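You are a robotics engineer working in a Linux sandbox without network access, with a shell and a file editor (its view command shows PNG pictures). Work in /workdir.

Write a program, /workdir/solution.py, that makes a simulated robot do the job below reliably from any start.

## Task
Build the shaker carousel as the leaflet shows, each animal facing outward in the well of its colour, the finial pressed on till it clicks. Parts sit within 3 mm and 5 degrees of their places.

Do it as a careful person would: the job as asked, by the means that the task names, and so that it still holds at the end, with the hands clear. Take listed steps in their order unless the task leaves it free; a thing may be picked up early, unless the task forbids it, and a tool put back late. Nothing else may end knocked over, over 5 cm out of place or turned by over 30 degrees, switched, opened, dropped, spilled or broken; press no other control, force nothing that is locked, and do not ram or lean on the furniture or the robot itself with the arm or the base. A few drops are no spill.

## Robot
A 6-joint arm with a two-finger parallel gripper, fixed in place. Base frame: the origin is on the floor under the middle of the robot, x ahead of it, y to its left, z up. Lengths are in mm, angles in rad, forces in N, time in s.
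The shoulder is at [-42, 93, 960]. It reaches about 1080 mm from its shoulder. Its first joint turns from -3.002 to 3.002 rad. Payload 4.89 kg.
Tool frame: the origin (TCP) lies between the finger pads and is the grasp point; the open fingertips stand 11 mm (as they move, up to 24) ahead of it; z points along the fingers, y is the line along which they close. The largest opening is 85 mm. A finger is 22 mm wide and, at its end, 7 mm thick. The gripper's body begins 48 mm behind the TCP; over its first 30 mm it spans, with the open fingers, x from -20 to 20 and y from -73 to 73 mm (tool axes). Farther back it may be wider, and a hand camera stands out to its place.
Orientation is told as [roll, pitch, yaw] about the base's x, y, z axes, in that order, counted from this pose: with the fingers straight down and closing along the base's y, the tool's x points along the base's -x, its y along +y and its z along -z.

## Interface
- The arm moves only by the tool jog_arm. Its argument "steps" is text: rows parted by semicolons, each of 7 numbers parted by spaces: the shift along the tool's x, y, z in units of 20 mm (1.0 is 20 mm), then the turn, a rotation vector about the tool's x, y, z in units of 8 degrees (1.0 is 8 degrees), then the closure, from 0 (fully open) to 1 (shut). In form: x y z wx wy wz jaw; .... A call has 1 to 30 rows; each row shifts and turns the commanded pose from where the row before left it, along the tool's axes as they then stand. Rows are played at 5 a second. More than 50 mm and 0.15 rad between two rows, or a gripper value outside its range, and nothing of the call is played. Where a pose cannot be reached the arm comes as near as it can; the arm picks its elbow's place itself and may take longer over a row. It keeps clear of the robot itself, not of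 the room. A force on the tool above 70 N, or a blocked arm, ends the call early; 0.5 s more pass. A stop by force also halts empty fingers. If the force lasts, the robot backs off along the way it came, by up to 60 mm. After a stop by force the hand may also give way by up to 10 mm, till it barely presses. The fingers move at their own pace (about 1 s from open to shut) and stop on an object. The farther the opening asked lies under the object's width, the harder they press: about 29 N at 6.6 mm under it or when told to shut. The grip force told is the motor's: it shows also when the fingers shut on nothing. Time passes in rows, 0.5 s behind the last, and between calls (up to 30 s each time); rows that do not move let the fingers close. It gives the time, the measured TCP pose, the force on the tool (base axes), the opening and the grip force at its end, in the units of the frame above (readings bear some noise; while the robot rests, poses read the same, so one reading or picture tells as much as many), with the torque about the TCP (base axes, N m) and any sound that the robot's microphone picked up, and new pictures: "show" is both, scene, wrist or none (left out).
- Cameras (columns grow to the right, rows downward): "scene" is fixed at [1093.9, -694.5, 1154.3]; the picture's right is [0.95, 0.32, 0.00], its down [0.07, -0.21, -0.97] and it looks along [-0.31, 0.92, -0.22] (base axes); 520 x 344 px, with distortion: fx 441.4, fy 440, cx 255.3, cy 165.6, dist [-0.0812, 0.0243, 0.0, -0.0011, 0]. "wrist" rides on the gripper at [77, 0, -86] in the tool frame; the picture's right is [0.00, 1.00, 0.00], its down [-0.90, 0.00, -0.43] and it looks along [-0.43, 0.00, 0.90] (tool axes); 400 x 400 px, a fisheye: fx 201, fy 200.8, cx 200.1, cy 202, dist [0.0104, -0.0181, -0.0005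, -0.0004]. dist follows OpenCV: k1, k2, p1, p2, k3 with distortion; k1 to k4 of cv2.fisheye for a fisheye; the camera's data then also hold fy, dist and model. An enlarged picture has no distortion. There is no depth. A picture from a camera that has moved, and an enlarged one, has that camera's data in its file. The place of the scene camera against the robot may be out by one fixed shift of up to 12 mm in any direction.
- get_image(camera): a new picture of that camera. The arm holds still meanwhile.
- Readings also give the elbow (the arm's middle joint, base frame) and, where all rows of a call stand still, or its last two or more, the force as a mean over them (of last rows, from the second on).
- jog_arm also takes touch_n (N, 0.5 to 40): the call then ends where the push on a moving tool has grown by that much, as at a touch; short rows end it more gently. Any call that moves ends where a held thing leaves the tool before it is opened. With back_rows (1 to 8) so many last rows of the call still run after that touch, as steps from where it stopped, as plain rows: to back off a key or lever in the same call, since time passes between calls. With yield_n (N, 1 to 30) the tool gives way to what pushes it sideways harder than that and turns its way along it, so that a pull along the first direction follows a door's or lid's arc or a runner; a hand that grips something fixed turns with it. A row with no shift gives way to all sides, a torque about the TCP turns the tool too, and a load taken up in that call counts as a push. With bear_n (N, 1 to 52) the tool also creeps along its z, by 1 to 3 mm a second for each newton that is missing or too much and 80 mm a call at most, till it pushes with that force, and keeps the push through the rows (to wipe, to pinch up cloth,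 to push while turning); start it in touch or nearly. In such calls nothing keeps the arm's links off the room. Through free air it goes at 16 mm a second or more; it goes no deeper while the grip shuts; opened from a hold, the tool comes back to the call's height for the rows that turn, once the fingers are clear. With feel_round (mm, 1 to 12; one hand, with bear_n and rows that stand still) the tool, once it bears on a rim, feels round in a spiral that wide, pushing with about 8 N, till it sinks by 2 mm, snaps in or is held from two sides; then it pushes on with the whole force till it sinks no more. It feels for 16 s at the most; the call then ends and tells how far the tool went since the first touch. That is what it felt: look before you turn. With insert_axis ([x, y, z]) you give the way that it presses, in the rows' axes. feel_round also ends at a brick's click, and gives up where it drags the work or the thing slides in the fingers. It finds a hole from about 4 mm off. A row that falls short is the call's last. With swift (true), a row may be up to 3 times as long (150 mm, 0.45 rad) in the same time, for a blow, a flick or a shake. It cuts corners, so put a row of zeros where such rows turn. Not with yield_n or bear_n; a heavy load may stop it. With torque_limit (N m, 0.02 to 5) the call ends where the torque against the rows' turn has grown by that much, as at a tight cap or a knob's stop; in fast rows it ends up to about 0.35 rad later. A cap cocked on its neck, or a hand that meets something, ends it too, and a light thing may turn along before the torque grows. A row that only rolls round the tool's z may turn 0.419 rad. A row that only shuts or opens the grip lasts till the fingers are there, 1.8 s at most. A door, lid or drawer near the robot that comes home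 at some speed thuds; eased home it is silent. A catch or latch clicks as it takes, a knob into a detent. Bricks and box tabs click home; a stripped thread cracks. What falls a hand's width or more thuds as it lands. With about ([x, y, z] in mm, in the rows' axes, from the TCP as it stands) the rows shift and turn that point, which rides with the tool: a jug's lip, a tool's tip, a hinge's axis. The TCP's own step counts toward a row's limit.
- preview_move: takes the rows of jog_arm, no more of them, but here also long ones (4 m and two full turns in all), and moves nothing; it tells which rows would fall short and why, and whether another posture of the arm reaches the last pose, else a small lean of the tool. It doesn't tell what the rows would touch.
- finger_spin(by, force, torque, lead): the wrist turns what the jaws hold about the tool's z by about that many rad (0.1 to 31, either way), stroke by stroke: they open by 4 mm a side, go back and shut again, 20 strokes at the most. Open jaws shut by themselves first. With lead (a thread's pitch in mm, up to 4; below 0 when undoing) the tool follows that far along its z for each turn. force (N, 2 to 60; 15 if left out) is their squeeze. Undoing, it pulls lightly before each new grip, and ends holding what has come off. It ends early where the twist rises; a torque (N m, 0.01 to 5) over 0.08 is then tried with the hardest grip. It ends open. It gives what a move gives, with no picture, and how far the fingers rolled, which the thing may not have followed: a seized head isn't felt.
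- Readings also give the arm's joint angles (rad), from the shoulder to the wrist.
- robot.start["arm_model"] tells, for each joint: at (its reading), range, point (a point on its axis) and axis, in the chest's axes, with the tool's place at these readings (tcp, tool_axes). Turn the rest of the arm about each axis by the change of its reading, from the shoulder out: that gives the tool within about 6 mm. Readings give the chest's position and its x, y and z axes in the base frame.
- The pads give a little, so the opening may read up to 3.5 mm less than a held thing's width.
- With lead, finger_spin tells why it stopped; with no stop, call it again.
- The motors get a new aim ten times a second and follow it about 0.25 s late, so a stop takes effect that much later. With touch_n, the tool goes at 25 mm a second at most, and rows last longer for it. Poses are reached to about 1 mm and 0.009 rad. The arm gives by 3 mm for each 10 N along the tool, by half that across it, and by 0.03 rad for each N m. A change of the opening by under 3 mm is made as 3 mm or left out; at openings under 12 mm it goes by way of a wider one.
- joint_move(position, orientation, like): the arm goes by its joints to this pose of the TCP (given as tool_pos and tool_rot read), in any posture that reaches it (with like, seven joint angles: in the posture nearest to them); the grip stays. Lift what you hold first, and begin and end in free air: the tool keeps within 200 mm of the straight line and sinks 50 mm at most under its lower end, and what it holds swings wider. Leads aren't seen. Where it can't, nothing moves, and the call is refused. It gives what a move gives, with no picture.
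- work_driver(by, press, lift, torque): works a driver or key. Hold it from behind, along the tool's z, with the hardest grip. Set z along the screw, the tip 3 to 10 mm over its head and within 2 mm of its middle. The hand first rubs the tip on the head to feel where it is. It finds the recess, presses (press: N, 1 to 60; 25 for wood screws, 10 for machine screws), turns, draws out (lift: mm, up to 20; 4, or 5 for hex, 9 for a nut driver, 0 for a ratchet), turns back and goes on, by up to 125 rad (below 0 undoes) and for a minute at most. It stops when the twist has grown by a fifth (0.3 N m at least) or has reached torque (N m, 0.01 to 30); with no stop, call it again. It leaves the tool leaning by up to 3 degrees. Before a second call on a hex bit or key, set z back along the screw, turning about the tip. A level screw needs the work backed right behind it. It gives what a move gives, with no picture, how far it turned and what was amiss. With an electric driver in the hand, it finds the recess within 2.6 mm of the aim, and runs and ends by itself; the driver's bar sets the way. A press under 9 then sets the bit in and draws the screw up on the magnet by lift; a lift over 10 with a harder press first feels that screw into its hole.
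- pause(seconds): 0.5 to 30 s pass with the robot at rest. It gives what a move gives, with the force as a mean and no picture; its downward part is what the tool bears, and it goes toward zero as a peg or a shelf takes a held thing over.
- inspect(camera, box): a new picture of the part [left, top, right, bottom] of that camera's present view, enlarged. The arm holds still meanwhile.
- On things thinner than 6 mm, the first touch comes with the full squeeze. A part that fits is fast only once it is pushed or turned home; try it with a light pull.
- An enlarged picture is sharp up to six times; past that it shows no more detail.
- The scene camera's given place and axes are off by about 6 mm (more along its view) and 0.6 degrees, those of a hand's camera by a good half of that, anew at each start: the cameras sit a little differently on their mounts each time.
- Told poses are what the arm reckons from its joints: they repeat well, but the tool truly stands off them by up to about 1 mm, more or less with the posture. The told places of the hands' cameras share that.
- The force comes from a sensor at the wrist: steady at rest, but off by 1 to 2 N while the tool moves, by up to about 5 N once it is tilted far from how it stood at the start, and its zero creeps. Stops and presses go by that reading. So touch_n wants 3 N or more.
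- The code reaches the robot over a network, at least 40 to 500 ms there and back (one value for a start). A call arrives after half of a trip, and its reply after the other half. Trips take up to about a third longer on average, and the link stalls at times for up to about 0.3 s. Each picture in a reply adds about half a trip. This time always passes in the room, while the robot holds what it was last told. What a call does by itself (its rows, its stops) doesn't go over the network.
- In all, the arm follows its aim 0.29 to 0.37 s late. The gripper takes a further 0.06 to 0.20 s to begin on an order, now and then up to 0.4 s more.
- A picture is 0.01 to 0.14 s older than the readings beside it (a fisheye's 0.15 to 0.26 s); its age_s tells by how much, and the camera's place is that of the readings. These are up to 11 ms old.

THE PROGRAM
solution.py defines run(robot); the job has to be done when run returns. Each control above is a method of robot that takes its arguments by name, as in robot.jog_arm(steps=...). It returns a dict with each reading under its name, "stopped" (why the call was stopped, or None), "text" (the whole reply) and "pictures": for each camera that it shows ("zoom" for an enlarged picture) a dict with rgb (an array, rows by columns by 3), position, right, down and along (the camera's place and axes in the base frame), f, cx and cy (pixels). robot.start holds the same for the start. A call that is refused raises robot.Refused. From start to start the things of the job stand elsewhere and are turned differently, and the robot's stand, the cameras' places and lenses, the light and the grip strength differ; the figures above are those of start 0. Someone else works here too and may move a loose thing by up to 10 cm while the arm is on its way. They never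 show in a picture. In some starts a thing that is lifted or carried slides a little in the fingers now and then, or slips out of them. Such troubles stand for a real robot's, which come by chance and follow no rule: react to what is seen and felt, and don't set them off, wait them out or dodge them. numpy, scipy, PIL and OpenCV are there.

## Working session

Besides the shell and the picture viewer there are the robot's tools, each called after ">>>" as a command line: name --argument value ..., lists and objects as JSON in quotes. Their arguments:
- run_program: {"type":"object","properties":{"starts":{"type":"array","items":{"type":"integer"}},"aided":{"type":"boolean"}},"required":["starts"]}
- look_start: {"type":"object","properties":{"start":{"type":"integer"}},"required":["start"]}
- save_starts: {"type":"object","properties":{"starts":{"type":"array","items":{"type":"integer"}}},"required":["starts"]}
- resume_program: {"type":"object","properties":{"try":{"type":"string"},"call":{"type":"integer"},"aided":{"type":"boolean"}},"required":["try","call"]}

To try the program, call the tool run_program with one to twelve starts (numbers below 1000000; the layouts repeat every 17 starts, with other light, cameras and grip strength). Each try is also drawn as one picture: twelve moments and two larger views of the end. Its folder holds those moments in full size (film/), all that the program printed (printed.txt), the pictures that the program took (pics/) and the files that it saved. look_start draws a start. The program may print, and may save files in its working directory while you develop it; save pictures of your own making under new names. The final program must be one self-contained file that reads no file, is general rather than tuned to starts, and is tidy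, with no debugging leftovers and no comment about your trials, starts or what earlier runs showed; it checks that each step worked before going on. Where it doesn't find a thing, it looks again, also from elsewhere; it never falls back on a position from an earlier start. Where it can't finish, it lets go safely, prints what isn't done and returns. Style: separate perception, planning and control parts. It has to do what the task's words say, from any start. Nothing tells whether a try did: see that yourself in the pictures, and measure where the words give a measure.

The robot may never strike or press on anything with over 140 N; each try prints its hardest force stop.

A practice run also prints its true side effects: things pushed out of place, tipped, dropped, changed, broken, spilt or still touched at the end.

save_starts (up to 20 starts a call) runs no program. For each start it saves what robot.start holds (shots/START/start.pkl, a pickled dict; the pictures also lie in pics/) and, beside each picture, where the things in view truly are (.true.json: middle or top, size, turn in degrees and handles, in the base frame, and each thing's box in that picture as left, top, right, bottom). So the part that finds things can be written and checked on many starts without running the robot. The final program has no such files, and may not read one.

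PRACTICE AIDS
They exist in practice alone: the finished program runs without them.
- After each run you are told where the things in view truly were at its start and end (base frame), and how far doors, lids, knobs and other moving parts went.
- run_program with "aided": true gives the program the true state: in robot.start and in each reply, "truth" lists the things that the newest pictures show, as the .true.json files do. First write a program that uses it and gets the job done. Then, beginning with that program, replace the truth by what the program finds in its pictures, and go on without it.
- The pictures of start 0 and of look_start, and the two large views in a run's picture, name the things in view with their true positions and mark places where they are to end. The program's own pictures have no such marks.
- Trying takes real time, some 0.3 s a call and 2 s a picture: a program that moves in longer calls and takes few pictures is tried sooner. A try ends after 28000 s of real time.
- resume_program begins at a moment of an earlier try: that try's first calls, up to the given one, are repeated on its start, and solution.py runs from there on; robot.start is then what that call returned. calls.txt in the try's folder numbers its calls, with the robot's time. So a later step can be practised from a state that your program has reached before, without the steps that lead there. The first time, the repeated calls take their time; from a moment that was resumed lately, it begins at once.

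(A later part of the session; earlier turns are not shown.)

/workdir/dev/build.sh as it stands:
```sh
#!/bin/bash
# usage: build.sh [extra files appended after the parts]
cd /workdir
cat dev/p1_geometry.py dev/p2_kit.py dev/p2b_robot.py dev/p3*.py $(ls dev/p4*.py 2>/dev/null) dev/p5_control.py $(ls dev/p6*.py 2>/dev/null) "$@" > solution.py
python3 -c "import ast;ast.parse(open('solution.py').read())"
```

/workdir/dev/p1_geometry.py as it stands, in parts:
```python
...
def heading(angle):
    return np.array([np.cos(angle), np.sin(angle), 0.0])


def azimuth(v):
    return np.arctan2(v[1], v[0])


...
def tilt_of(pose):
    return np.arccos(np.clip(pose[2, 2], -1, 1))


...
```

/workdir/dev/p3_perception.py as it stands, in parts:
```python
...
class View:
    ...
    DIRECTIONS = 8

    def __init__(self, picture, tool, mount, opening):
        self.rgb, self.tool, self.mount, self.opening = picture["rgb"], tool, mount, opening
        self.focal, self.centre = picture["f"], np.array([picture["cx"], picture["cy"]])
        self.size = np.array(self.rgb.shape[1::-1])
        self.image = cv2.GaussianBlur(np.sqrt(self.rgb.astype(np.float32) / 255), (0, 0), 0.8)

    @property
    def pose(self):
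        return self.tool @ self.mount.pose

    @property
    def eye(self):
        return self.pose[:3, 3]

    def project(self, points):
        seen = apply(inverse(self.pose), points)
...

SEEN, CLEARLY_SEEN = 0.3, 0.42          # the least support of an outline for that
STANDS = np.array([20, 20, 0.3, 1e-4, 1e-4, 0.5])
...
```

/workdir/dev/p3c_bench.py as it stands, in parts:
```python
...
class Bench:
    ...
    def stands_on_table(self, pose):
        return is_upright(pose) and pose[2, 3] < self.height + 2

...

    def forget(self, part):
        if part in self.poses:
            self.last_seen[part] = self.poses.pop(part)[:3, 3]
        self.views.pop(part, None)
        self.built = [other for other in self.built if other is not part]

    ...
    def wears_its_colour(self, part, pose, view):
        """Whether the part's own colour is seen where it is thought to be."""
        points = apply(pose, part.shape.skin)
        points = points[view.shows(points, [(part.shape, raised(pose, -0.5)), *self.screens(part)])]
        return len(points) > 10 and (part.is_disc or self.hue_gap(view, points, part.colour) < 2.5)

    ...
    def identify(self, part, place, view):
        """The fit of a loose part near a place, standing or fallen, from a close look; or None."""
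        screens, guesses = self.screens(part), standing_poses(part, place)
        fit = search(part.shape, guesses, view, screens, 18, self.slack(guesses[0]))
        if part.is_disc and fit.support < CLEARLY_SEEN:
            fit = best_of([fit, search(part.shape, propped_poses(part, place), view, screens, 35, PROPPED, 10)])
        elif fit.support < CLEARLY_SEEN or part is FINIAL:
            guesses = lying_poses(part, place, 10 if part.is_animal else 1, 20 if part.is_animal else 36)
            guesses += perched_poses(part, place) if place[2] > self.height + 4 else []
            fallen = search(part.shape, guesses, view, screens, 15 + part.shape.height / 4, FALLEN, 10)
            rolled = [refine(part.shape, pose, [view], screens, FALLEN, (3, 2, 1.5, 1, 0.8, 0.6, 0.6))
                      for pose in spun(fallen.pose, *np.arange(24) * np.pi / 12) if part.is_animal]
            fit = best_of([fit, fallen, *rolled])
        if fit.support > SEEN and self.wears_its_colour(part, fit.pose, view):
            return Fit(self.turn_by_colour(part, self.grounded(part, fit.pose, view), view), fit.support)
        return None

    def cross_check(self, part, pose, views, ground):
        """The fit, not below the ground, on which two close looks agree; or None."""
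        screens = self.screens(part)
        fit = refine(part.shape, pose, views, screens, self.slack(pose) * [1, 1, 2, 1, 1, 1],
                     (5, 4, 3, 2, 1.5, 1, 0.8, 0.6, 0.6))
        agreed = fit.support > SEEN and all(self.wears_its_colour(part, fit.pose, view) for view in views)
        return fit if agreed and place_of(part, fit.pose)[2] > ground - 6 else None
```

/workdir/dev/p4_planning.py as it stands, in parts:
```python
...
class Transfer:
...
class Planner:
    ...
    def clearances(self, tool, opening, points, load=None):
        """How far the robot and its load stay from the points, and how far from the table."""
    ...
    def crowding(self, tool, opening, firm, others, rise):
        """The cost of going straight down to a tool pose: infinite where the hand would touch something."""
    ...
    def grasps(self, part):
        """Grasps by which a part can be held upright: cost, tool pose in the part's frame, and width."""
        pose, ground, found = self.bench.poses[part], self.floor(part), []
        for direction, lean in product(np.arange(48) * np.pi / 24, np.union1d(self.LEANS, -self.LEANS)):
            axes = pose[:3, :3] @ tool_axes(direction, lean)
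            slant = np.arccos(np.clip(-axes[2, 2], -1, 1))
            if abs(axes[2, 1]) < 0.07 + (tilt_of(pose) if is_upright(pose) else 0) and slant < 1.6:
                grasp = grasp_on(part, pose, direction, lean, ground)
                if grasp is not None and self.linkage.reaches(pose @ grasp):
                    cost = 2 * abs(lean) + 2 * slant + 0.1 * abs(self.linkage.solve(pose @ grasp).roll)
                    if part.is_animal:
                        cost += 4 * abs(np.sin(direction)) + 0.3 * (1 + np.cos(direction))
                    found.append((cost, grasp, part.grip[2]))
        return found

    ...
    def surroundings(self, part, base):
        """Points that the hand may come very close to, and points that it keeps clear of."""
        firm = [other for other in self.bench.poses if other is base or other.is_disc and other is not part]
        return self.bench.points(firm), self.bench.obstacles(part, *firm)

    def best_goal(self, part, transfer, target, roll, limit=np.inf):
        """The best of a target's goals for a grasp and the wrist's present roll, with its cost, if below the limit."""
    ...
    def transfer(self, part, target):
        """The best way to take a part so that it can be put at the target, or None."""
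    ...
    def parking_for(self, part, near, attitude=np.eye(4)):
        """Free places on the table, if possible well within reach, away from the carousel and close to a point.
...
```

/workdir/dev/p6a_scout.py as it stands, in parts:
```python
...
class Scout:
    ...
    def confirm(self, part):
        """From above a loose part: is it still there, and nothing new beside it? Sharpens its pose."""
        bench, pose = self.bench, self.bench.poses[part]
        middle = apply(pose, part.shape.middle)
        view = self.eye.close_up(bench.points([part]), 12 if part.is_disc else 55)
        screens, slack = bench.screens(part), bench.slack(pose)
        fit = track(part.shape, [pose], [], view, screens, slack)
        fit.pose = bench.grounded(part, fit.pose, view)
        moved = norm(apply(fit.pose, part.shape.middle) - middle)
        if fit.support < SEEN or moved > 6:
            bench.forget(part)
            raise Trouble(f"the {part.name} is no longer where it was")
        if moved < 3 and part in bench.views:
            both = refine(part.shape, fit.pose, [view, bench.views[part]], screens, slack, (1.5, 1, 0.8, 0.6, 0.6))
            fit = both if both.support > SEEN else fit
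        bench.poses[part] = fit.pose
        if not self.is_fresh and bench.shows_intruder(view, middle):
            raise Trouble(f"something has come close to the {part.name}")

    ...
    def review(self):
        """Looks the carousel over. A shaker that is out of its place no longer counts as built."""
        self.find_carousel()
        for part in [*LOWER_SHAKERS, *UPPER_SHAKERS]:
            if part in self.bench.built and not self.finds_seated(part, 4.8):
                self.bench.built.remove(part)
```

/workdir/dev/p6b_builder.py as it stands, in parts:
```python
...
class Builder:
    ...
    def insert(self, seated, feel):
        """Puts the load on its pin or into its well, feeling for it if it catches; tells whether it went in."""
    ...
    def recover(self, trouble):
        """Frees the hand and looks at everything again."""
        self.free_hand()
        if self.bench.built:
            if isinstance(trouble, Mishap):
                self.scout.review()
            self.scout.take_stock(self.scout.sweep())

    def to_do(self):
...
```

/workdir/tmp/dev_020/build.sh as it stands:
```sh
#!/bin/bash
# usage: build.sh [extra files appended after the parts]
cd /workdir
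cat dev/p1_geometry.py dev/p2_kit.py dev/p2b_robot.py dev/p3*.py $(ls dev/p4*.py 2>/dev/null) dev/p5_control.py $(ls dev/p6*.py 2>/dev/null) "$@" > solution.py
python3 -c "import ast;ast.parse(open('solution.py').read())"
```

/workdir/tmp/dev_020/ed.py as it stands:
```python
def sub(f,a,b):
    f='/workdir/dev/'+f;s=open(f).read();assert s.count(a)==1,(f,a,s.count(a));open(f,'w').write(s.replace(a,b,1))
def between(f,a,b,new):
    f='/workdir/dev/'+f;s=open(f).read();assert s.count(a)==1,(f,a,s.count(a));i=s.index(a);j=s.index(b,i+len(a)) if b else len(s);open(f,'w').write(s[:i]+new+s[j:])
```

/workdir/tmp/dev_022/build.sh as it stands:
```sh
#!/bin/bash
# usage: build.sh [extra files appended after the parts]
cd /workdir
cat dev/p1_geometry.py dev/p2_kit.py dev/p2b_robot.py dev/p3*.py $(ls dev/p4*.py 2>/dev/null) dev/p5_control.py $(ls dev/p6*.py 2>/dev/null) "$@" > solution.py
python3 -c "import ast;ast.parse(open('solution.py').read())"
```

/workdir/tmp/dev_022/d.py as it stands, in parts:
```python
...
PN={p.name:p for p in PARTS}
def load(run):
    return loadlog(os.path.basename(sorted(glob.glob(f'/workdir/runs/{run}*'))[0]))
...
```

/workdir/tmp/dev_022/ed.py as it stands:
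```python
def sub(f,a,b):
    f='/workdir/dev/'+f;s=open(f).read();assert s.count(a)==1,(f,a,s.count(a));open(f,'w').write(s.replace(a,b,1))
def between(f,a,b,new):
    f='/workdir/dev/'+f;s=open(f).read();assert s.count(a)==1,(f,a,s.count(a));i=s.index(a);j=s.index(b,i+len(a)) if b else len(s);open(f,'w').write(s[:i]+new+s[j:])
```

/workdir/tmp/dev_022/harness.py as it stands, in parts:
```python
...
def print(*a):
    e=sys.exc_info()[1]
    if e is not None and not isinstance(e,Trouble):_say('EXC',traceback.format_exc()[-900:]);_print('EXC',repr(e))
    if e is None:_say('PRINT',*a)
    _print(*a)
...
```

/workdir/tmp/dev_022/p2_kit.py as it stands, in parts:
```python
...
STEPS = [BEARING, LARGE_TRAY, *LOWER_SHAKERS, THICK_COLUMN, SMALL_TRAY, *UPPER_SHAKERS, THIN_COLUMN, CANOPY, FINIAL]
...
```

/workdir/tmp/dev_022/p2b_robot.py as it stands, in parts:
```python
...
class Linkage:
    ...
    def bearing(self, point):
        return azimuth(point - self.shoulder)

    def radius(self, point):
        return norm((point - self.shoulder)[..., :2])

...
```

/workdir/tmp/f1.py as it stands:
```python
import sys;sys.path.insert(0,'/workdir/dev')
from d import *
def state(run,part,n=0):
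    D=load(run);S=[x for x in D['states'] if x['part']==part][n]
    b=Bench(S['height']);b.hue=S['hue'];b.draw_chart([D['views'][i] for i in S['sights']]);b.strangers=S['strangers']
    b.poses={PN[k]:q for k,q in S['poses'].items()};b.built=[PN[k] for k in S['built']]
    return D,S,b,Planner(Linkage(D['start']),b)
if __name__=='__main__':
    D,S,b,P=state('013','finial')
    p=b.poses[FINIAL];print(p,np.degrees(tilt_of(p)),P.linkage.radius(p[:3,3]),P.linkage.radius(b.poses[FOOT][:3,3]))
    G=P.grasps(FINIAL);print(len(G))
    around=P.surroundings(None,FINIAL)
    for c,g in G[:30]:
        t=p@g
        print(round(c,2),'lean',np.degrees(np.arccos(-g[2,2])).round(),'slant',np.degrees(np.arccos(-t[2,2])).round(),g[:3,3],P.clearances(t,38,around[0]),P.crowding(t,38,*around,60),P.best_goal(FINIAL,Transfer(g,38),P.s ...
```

View /workdir/tmp/b.png

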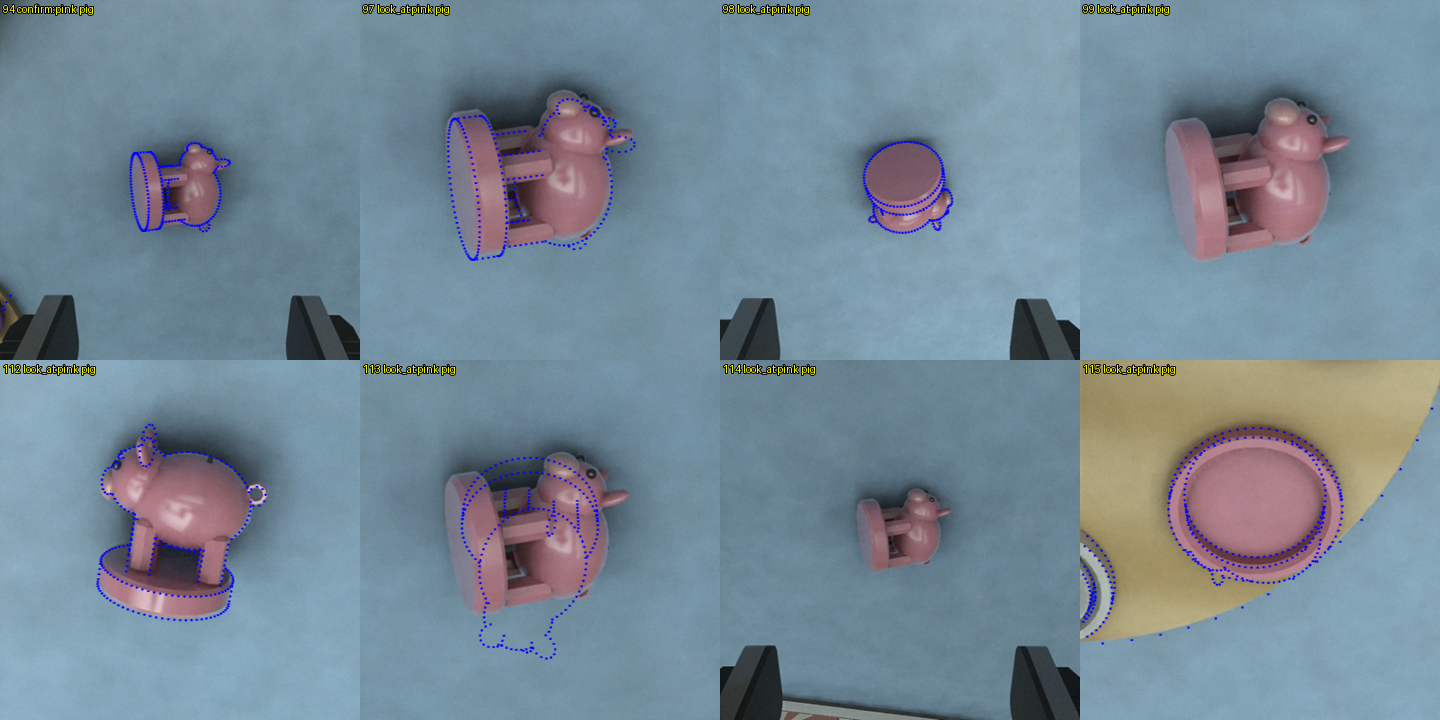

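View /workdir/tmp/a.png

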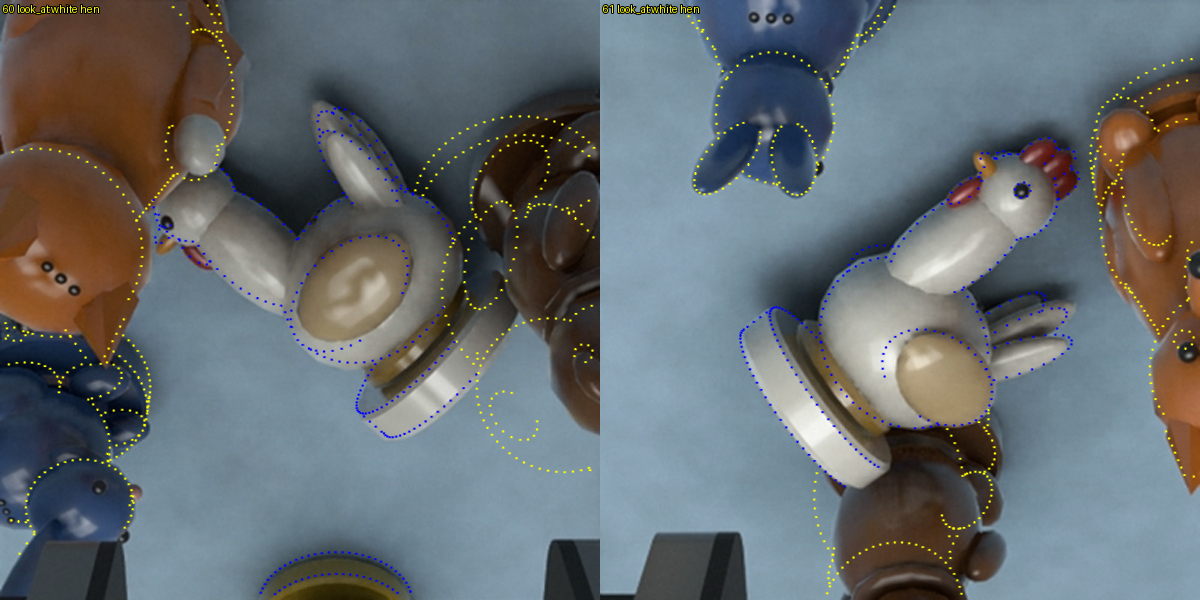

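```bash
cd /workdir; cat > tmp/h12.py <<'E'
import sys;sys.path.insert(0,'/workdir/tmp')
from f1 import *
D=load('025_start41');print([(x['part'],x['call']) for x in D['states']])
D,S,b,P=state('025_start41','pink pig',2);part=PN['pink pig']
p=b.poses[part];print(p,np.degrees(tilt_of(p)),P.linkage.radius(p[:3,3]),np.degrees(azimuth(p[:3,2])-P.linkage.bearing(p[:3,3])))
G=sorted(P.grasps(part),key=lambda e:e[0]);print(len(G))
around=P.surroundings(part,part);T=P.parking_for(part,p[:3,3])
for c,g,w in G[:30]:
    t=p@g
    print(round(c,2),'lean',np.degrees(np.arccos(-g[2,2])).round(),'slant',np.degrees(np.arccos(-t[2,2])).round(),g[:3,3],np.round(P.clearances(t,43,around[0]),1),np.round(P.clearances(t,43,around[1]),1),P.crowding(t,43,*around,60),P.best_goal(part,Transfer(g,43),T,0)[1])
E
python3 tmp/h12.py
```

```text
[('bearing', 79), ('large tray', 98), ('white hen', 119), ('blue rabbit', 136), ('green owl', 153), ('pink pig', 170), ('pink pig', 224), ('white hen', 241), ('white hen', 260), ('pink pig', 277), ('pink pig', 769)]
[[ -0.96  -0.09   0.27 795.92]
 [  0.23   0.35   0.91 190.37]
 [ -0.18   0.93  -0.31 759.35]
 [  0.     0.     0.     1.  ]] 108.23856791236946 760.0254537564481 58.77883922410968
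8
8.16 lean 57.0 slant 51.0 [-2.95 18.78 35.39] [-0.5  1.6] [30.   1.6] inf inf
8.17 lean 65.0 slant 44.0 [-3.03 19.52 33.43] [-0.5  1.7] [30.   1.7] inf inf
8.18 lean 74.0 slant 34.0 [-3.01 19.72 30.56] [-0.6  1.9] [30.   1.9] inf inf
8.2 lean 90.0 slant 19.0 [-2.66 18.29 25.54] [-0.4  2.1] [30.   2.1] inf inf
8.22 lean 90.0 slant 19.0 [-2.66 18.29 25.54] [-0.4  2.1] [30.   2.1] inf inf
8.23 lean 74.0 slant 34.0 [-3.01 19.72 30.56] [-0.6  1.9] [30.   1.9] inf inf
8.24 lean 65.0 slant 44.0 [-3.03 19.52 33.43] [-0.5  1.7] [30.   1.7] inf 0.4830134630493328
8.25 lean 57.0 slant 51.0 [-2.95 18.78 35.39] [-0.5  0.1] [30.   0.1] inf 0.46858486156971957
```

```bash
cd /workdir/dev; python3 - <<'E'
from ed import *
sub('p2_kit.py','''    @property
    def storey(self):''','''    def width(self, direction):
        """Its width at the grip, between pads that are turned so far from its flanks."""
        low, high, flanks = self.grip
        skin = self.shape.skin[(self.shape.skin[:, 2] > low) & (self.shape.skin[:, 2] < high)]
        growth = np.abs(skin @ heading(direction + np.pi / 2)).max() - np.abs(skin[:, 1]).max()
        return flanks + 2 * max(growth, 0) * self.is_animal

    @property
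    def storey(self):''')
sub('p4_planning.py',"found.append((cost, grasp, part.grip[2]))","found.append((cost, grasp, part.width(direction)))")
sub('p3_perception.py',"SEEN, CLEARLY_SEEN = 0.3, 0.42          # the least support of an outline for that","GLIMPSED, SEEN, CLEARLY_SEEN = 0.24, 0.3, 0.42      # the least support of an outline for that")
sub('p3c_bench.py',"if fit.support > SEEN and self.wears_its_colour(part, fit.pose, view):","if fit.support > GLIMPSED and self.wears_its_colour(part, fit.pose, view):")
sub('p3c_bench.py',"agreed = fit.support > SEEN and all","agreed = fit.support > GLIMPSED and all")
sub('p6a_scout.py',"if fit.support < SEEN or moved > 6:","if fit.support < (SEEN if bench.stands_on_table(pose) else GLIMPSED) or moved > 6:")
sub('p6b_builder.py','''                self.scout.review()
            self.scout.take_stock''','''                self.scout.review()
                self.bench.views.clear()
            self.scout.take_stock''')
E
cd ..; python3 tmp/h12.py | tail -12; python3 - <<'E'
import sys;sys.path.insert(0,'/workdir/dev')
from d import *
for p in STEPS:print(p.name,[round(p.width(d),1) for d in np.radians([0,7.5,15,30,60,90,180])])
E
```

```text
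 [  0.23   0.35   0.91 190.37]
 [ -0.18   0.93  -0.31 759.35]
 [  0.     0.     0.     1.  ]] 108.23856791236946 760.0254537564481 58.77883922410968
8
8.16 lean 57.0 slant 51.0 [-2.95 18.78 35.39] [-0.5  1.6] [30.   1.6] inf inf
8.17 lean 65.0 slant 44.0 [-3.03 19.52 33.43] [-0.5  1.7] [30.   1.7] inf inf
8.18 lean 74.0 slant 34.0 [-3.01 19.72 30.56] [-0.6  1.9] [30.   1.9] inf inf
8.2 lean 90.0 slant 19.0 [-2.66 18.29 25.54] [-0.4  2.1] [30.   2.1] inf inf
8.22 lean 90.0 slant 19.0 [-2.66 18.29 25.54] [-0.4  2.1] [30.   2.1] inf inf
8.23 lean 74.0 slant 34.0 [-3.01 19.72 30.56] [-0.6  1.9] [30.   1.9] inf inf
8.24 lean 65.0 slant 44.0 [-3.03 19.52 33.43] [-0.5  1.7] [30.   1.7] inf 0.4830134630493328
8.25 lean 57.0 slant 51.0 [-2.95 18.78 35.39] [-0.5  0.1] [30.   0.1] inf 0.46858486156971957
bearing [np.float64(42.0), np.float64(42.0), np.float64(42.0), np.float64(42.0), np.float64(42.0), np.float64(42.0), np.float64(42.0)]
large tray [np.float64(32.0), np.float64(32.0), np.float64(32.0), np.float64(32.0), np.float64(32.0), np.float64(32.0), np.float64(32.0)]
white hen [np.float64(33.5), np.float64(34.5), np.float64(36.1), np.float64(39.2), np.float64(38.7), np.float64(37.3), np.float64(33.5)]
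blue rabbit [np.float64(31.5), np.float64(32.9), np.float64(34.1), np.float64(36.4), np.float64(38.6), np.float64(42.7), np.float64(31.5)]
green owl [np.float64(36.0), np.float64(36.7), np.float64(37.8), np.float64(39.0), 36, 36, np.float64(36.0)]
pink pig [np.float64(26.6), np.float64(27.6), np.float64(28.6), np.float64(31.2), np.float64(39.3), np.float64(45.5), np.float64(26.6)]
brown bear [np.float64(34.5), np.float64(35.5), np.float64(36.5), np.float64(37.1), 34.5, 34.5, np.float64(34.5)]
black cat [np.float64(37.0), np.float64(37.2), np.float64(37.1), np.float64(38.3), np.float64(44.1), np.float64(41.0), np.float64(37.0)]
orange fox [np.float64(37.0), np.float64(37.2), np.float64(37.1), np.float64(39.2), np.float64(43.9), np.float64(41.0), np.float64(37.0)]
thick column [np.float64(30.0), np.float64(30.0), np.float64(30.0), np.float64(30.0), np.float64(30.0), np.float64(30.0), np.float64(30.0)]
small tray [np.float64(32.0), np.float64(32.0), np.float64(32.0), np.float64(32.0), np.float64(32.0), np.float64(32.0), np.float64(32.0)]
yellow hen [np.float64(33.5), np.float64(34.5), np.float64(36.1), np.float64(39.2), np.float64(38.7), np.float64(37.3), np.float64(33.5)]
red dog [np.float64(37.0), np.float64(37.2), np.float64(37.1), np.float64(38.3), np.float64(44.1), np.float64(41.0), np.float64(37.0)]
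purple owl [np.float64(36.0), np.float64(36.7), np.float64(37.8), np.float64(39.0), 36, 36, np.float64(36.0)]
teal bear [np.float64(34.5), np.float64(35.5), np.float64(36.5), np.float64(37.1), 34.5, 34.5, np.float64(34.5)]
thin column [np.float64(25.0), np.float64(25.0), np.float64(25.0), np.float64(25.0), np.float64(25.0), np.float64(25.0), np.float64(25.0)]
canopy [np.float64(28.4), np.float64(28.4), np.float64(28.4), np.float64(28.4), np.float64(28.4), np.float64(28.4), np.float64(28.4)]
finial [np.float64(22.0), np.float64(22.0), np.float64(22.0), np.float64(22.0), np.float64(22.0), np.float64(22.0), np.float64(22.0)]
```

```bash
cd /workdir/dev; python3 - <<'E'
from ed import *
sub('p3c_bench.py',"if fit.support > GLIMPSED and self.wears_its_colour(part, fit.pose, view):","if self.believes(fit) and self.wears_its_colour(part, fit.pose, view):")
sub('p3c_bench.py',"agreed = fit.support > GLIMPSED and all","agreed = self.believes(fit) and all")
sub('p6a_scout.py',"if fit.support < (SEEN if bench.stands_on_table(pose) else GLIMPSED) or moved > 6:","if not bench.believes(fit) or moved > 6:")
sub('p3c_bench.py','''    def forget(self, part):''','''    def believes(self, fit):
        """Whether a loose part's outline fits well enough; a fallen one shows more edges that are faint."""
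        return fit.support > (SEEN if self.stands_on_table(fit.pose) else GLIMPSED)

    def forget(self, part):''')
E
cd ..; cat > tmp/h12.py <<'E'
import sys;sys.path.insert(0,'/workdir/tmp')
from f1 import *
for n in (2,3):
    D,S,b,P=state('025_start41','pink pig',n);part=PN['pink pig']
    p=b.poses[part]
    t=P.transfer(part,P.parking_for(part,p[:3,3]));print(t)
E
python3 tmp/h12.py; dev/lg 025_start48 "DROP small tray" 30 170 | grep -v " track_load "; dev/sh 025_start48 $(grep "picture look_at:small tray" runs/025_start48/log.txt | sed 's/.* p\([0-9]*\) .*/\1/' | head -4 | paste -sd,) 0.9 4
```

```text
Transfer(grasp=array([[ 0.06, -0.99,  0.12, -3.03],
       [-0.42, -0.13, -0.9 , 19.52],
       [ 0.9 ,  0.  , -0.43, 33.43],
       [ 0.  ,  0.  ,  0.  ,  1.  ]]), opening=61)
Transfer(grasp=array([[ 0.  ,  1.  , -0.  , -0.24],
       [ 0.76, -0.  , -0.64, 14.53],
       [-0.64,  0.  , -0.76, 39.35],
       [ 0.  ,  0.  ,  0.  ,  1.  ]]), opening=62)
[368 p114] DROP small tray [586. 504. 963.] 116
[370 p114] TROUBLE the small tray has slipped out of the fingers
[374 p115] measure_built large tray sup 0.62 at [470.5 492.1 770.6] d [-0.7 -0.1 -0. ] rot [-0. -0.1 -0. ]
[376 p116] measure_built large tray sup 0.59 at [470.5 492. 770.4] d [-0. -0.1 -0.2] rot [ 0. -0. 0.]
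[376 p116] sits_right white hen sup 0.46 at [392.5 461. 777. ] d [ 1.2 -0.2 0. ] rot [ 0. -0.1 0.2]
[376 p116] CHECK white hen True [-1.1 0.6 0. ] [0.1 0. ]
[378 p117] measure_built large tray sup 0.55 at [470.5 492.3 770.5] d [-0. 0.3 -0.1] rot [-0. -0. 0.]
[378 p117] sits_right blue rabbit sup 0.47 at [555.2 485.3 776.9] d [ 0. -0.5 -0. ] rot [ 0. -0.1 -0.6]
[378 p117] CHECK blue rabbit True [ 0. -0.5 -0. ] [ 0.1 -0.4]
[380 p118] measure_built large tray sup 0.55 at [470.8 492.2 770.6] d [ 0.3 -0.1 -0.1] rot [-0. -0.1 0.1]
[380 p118] sits_right green owl sup 0.50 at [458.1 575.7 777.1] d [-0.2 -0.6 0. ] rot [-0.1 -0. -0.9]
[380 p118] CHECK green owl True [-0.6 0.3 0. ] [ 0.1 -1.1]
[382 p119] measure_built large tray sup 0.57 at [470.6 492.3 770.7] d [-0.2 0.1 0. ] rot [-0. -0.1 0. ]
[382 p119] sits_right pink pig sup 0.40 at [445.4 411.1 777. ] d [-0.1 -0. -0.1] rot [ 0. -0. -3.]
[382 p119] CHECK pink pig True [ 0. -0.1 -0.1] [ 0. -4.8]
[384 p120] measure_built large tray sup 0.62 at [470.8 492.2 770.6] d [ 0.2 -0.1 -0. ] rot [ 0. -0. 0.1]
[384 p120] sits_right brown bear sup 0.48 at [528.7 554.6 777.4] d [0.1 0.1 0.3] rot [0.1 0.1 0.1]
[384 p120] CHECK brown bear True [ 0.2 -0. 0.3] [0.1 0.1]
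[386 p121] measure_built large tray sup 0.59 at [470.4 492. 770.3] d [-0.4 -0.2 -0.3] rot [ 0. -0.1 -0.1]
[386 p121] sits_right black cat sup 0.43 at [397.5 534.1 777.2] d [ 0.5 -0.6 0.3] rot [ 0. -0. 0.7]
[386 p121] CHECK black cat True [-0.8 0.2 0.3] [0. 0.6]
[388 p122] measure_built large tray sup 0.59 at [470.8 492.1 770.9] d [0.4 0.1 0.2] rot [0.1 0. 0. ]
[388 p122] sits_right orange fox sup 0.46 at [518.5 422.2 777.5] d [-0. 0.5 -0. ] rot [0. 0. 0.5]
[388 p122] CHECK orange fox True [-0.4 0.2 -0. ] [0. 0.9]
[408 p132] find_disc small tray sup 0.10 at [897.7 729.7 740.7] d [ 26.3 -11.8 0. ] rot [0. 0. 1.9]
[408 p132] find_disc small tray sup 0.11 at [694.2 511.4 740.7] d [-3.1 -4.1 -0. ] rot [-0. -0. 5.4]
[408 p132] find_disc small tray sup 0.14 at [797.3 804.8 740.7] d [17.9 1.3 0. ] rot [ 0. -0. -0.2]
[408 p132] find_disc small tray sup 0.09 at [951.7 701.4 740.7] d [-35.7 -16.1 -0. ] rot [ 0. -0. 0.8]
[408 p132] find_disc small tray sup 0.16 at [695. 889.8 740.7] d [ 37.6 -21.7 0. ] rot [ 0. -0. -0.3]
[410 p133] identify small tray sup 0.08 at [692.8 513.4 740.7] d [-4.6 -2.1 -0. ] rot [ 0. -0. -0.1]
```

View /workdir/tmp/a.png

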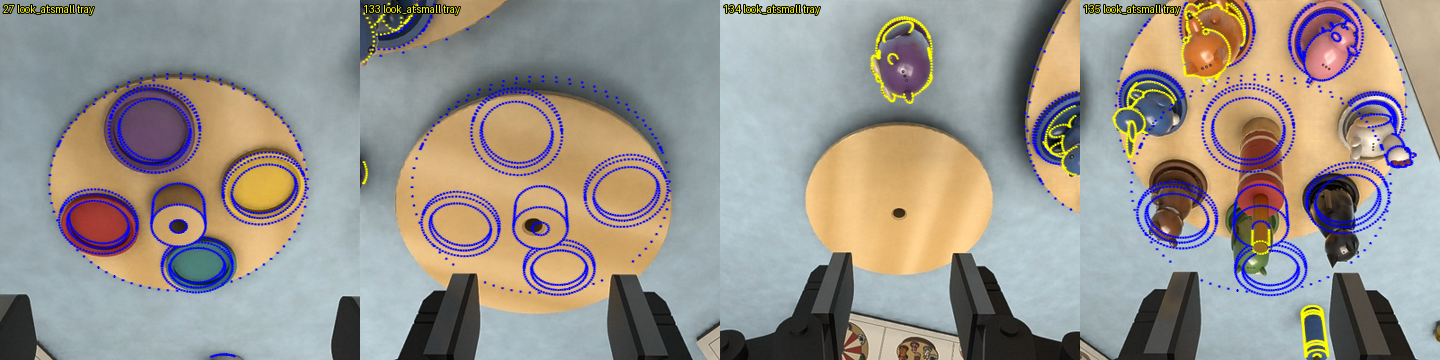

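```bash
cd /workdir; dev/build.sh dev/harness.py; cp -r dev tmp/dev_026
```

```text
(no output)
```

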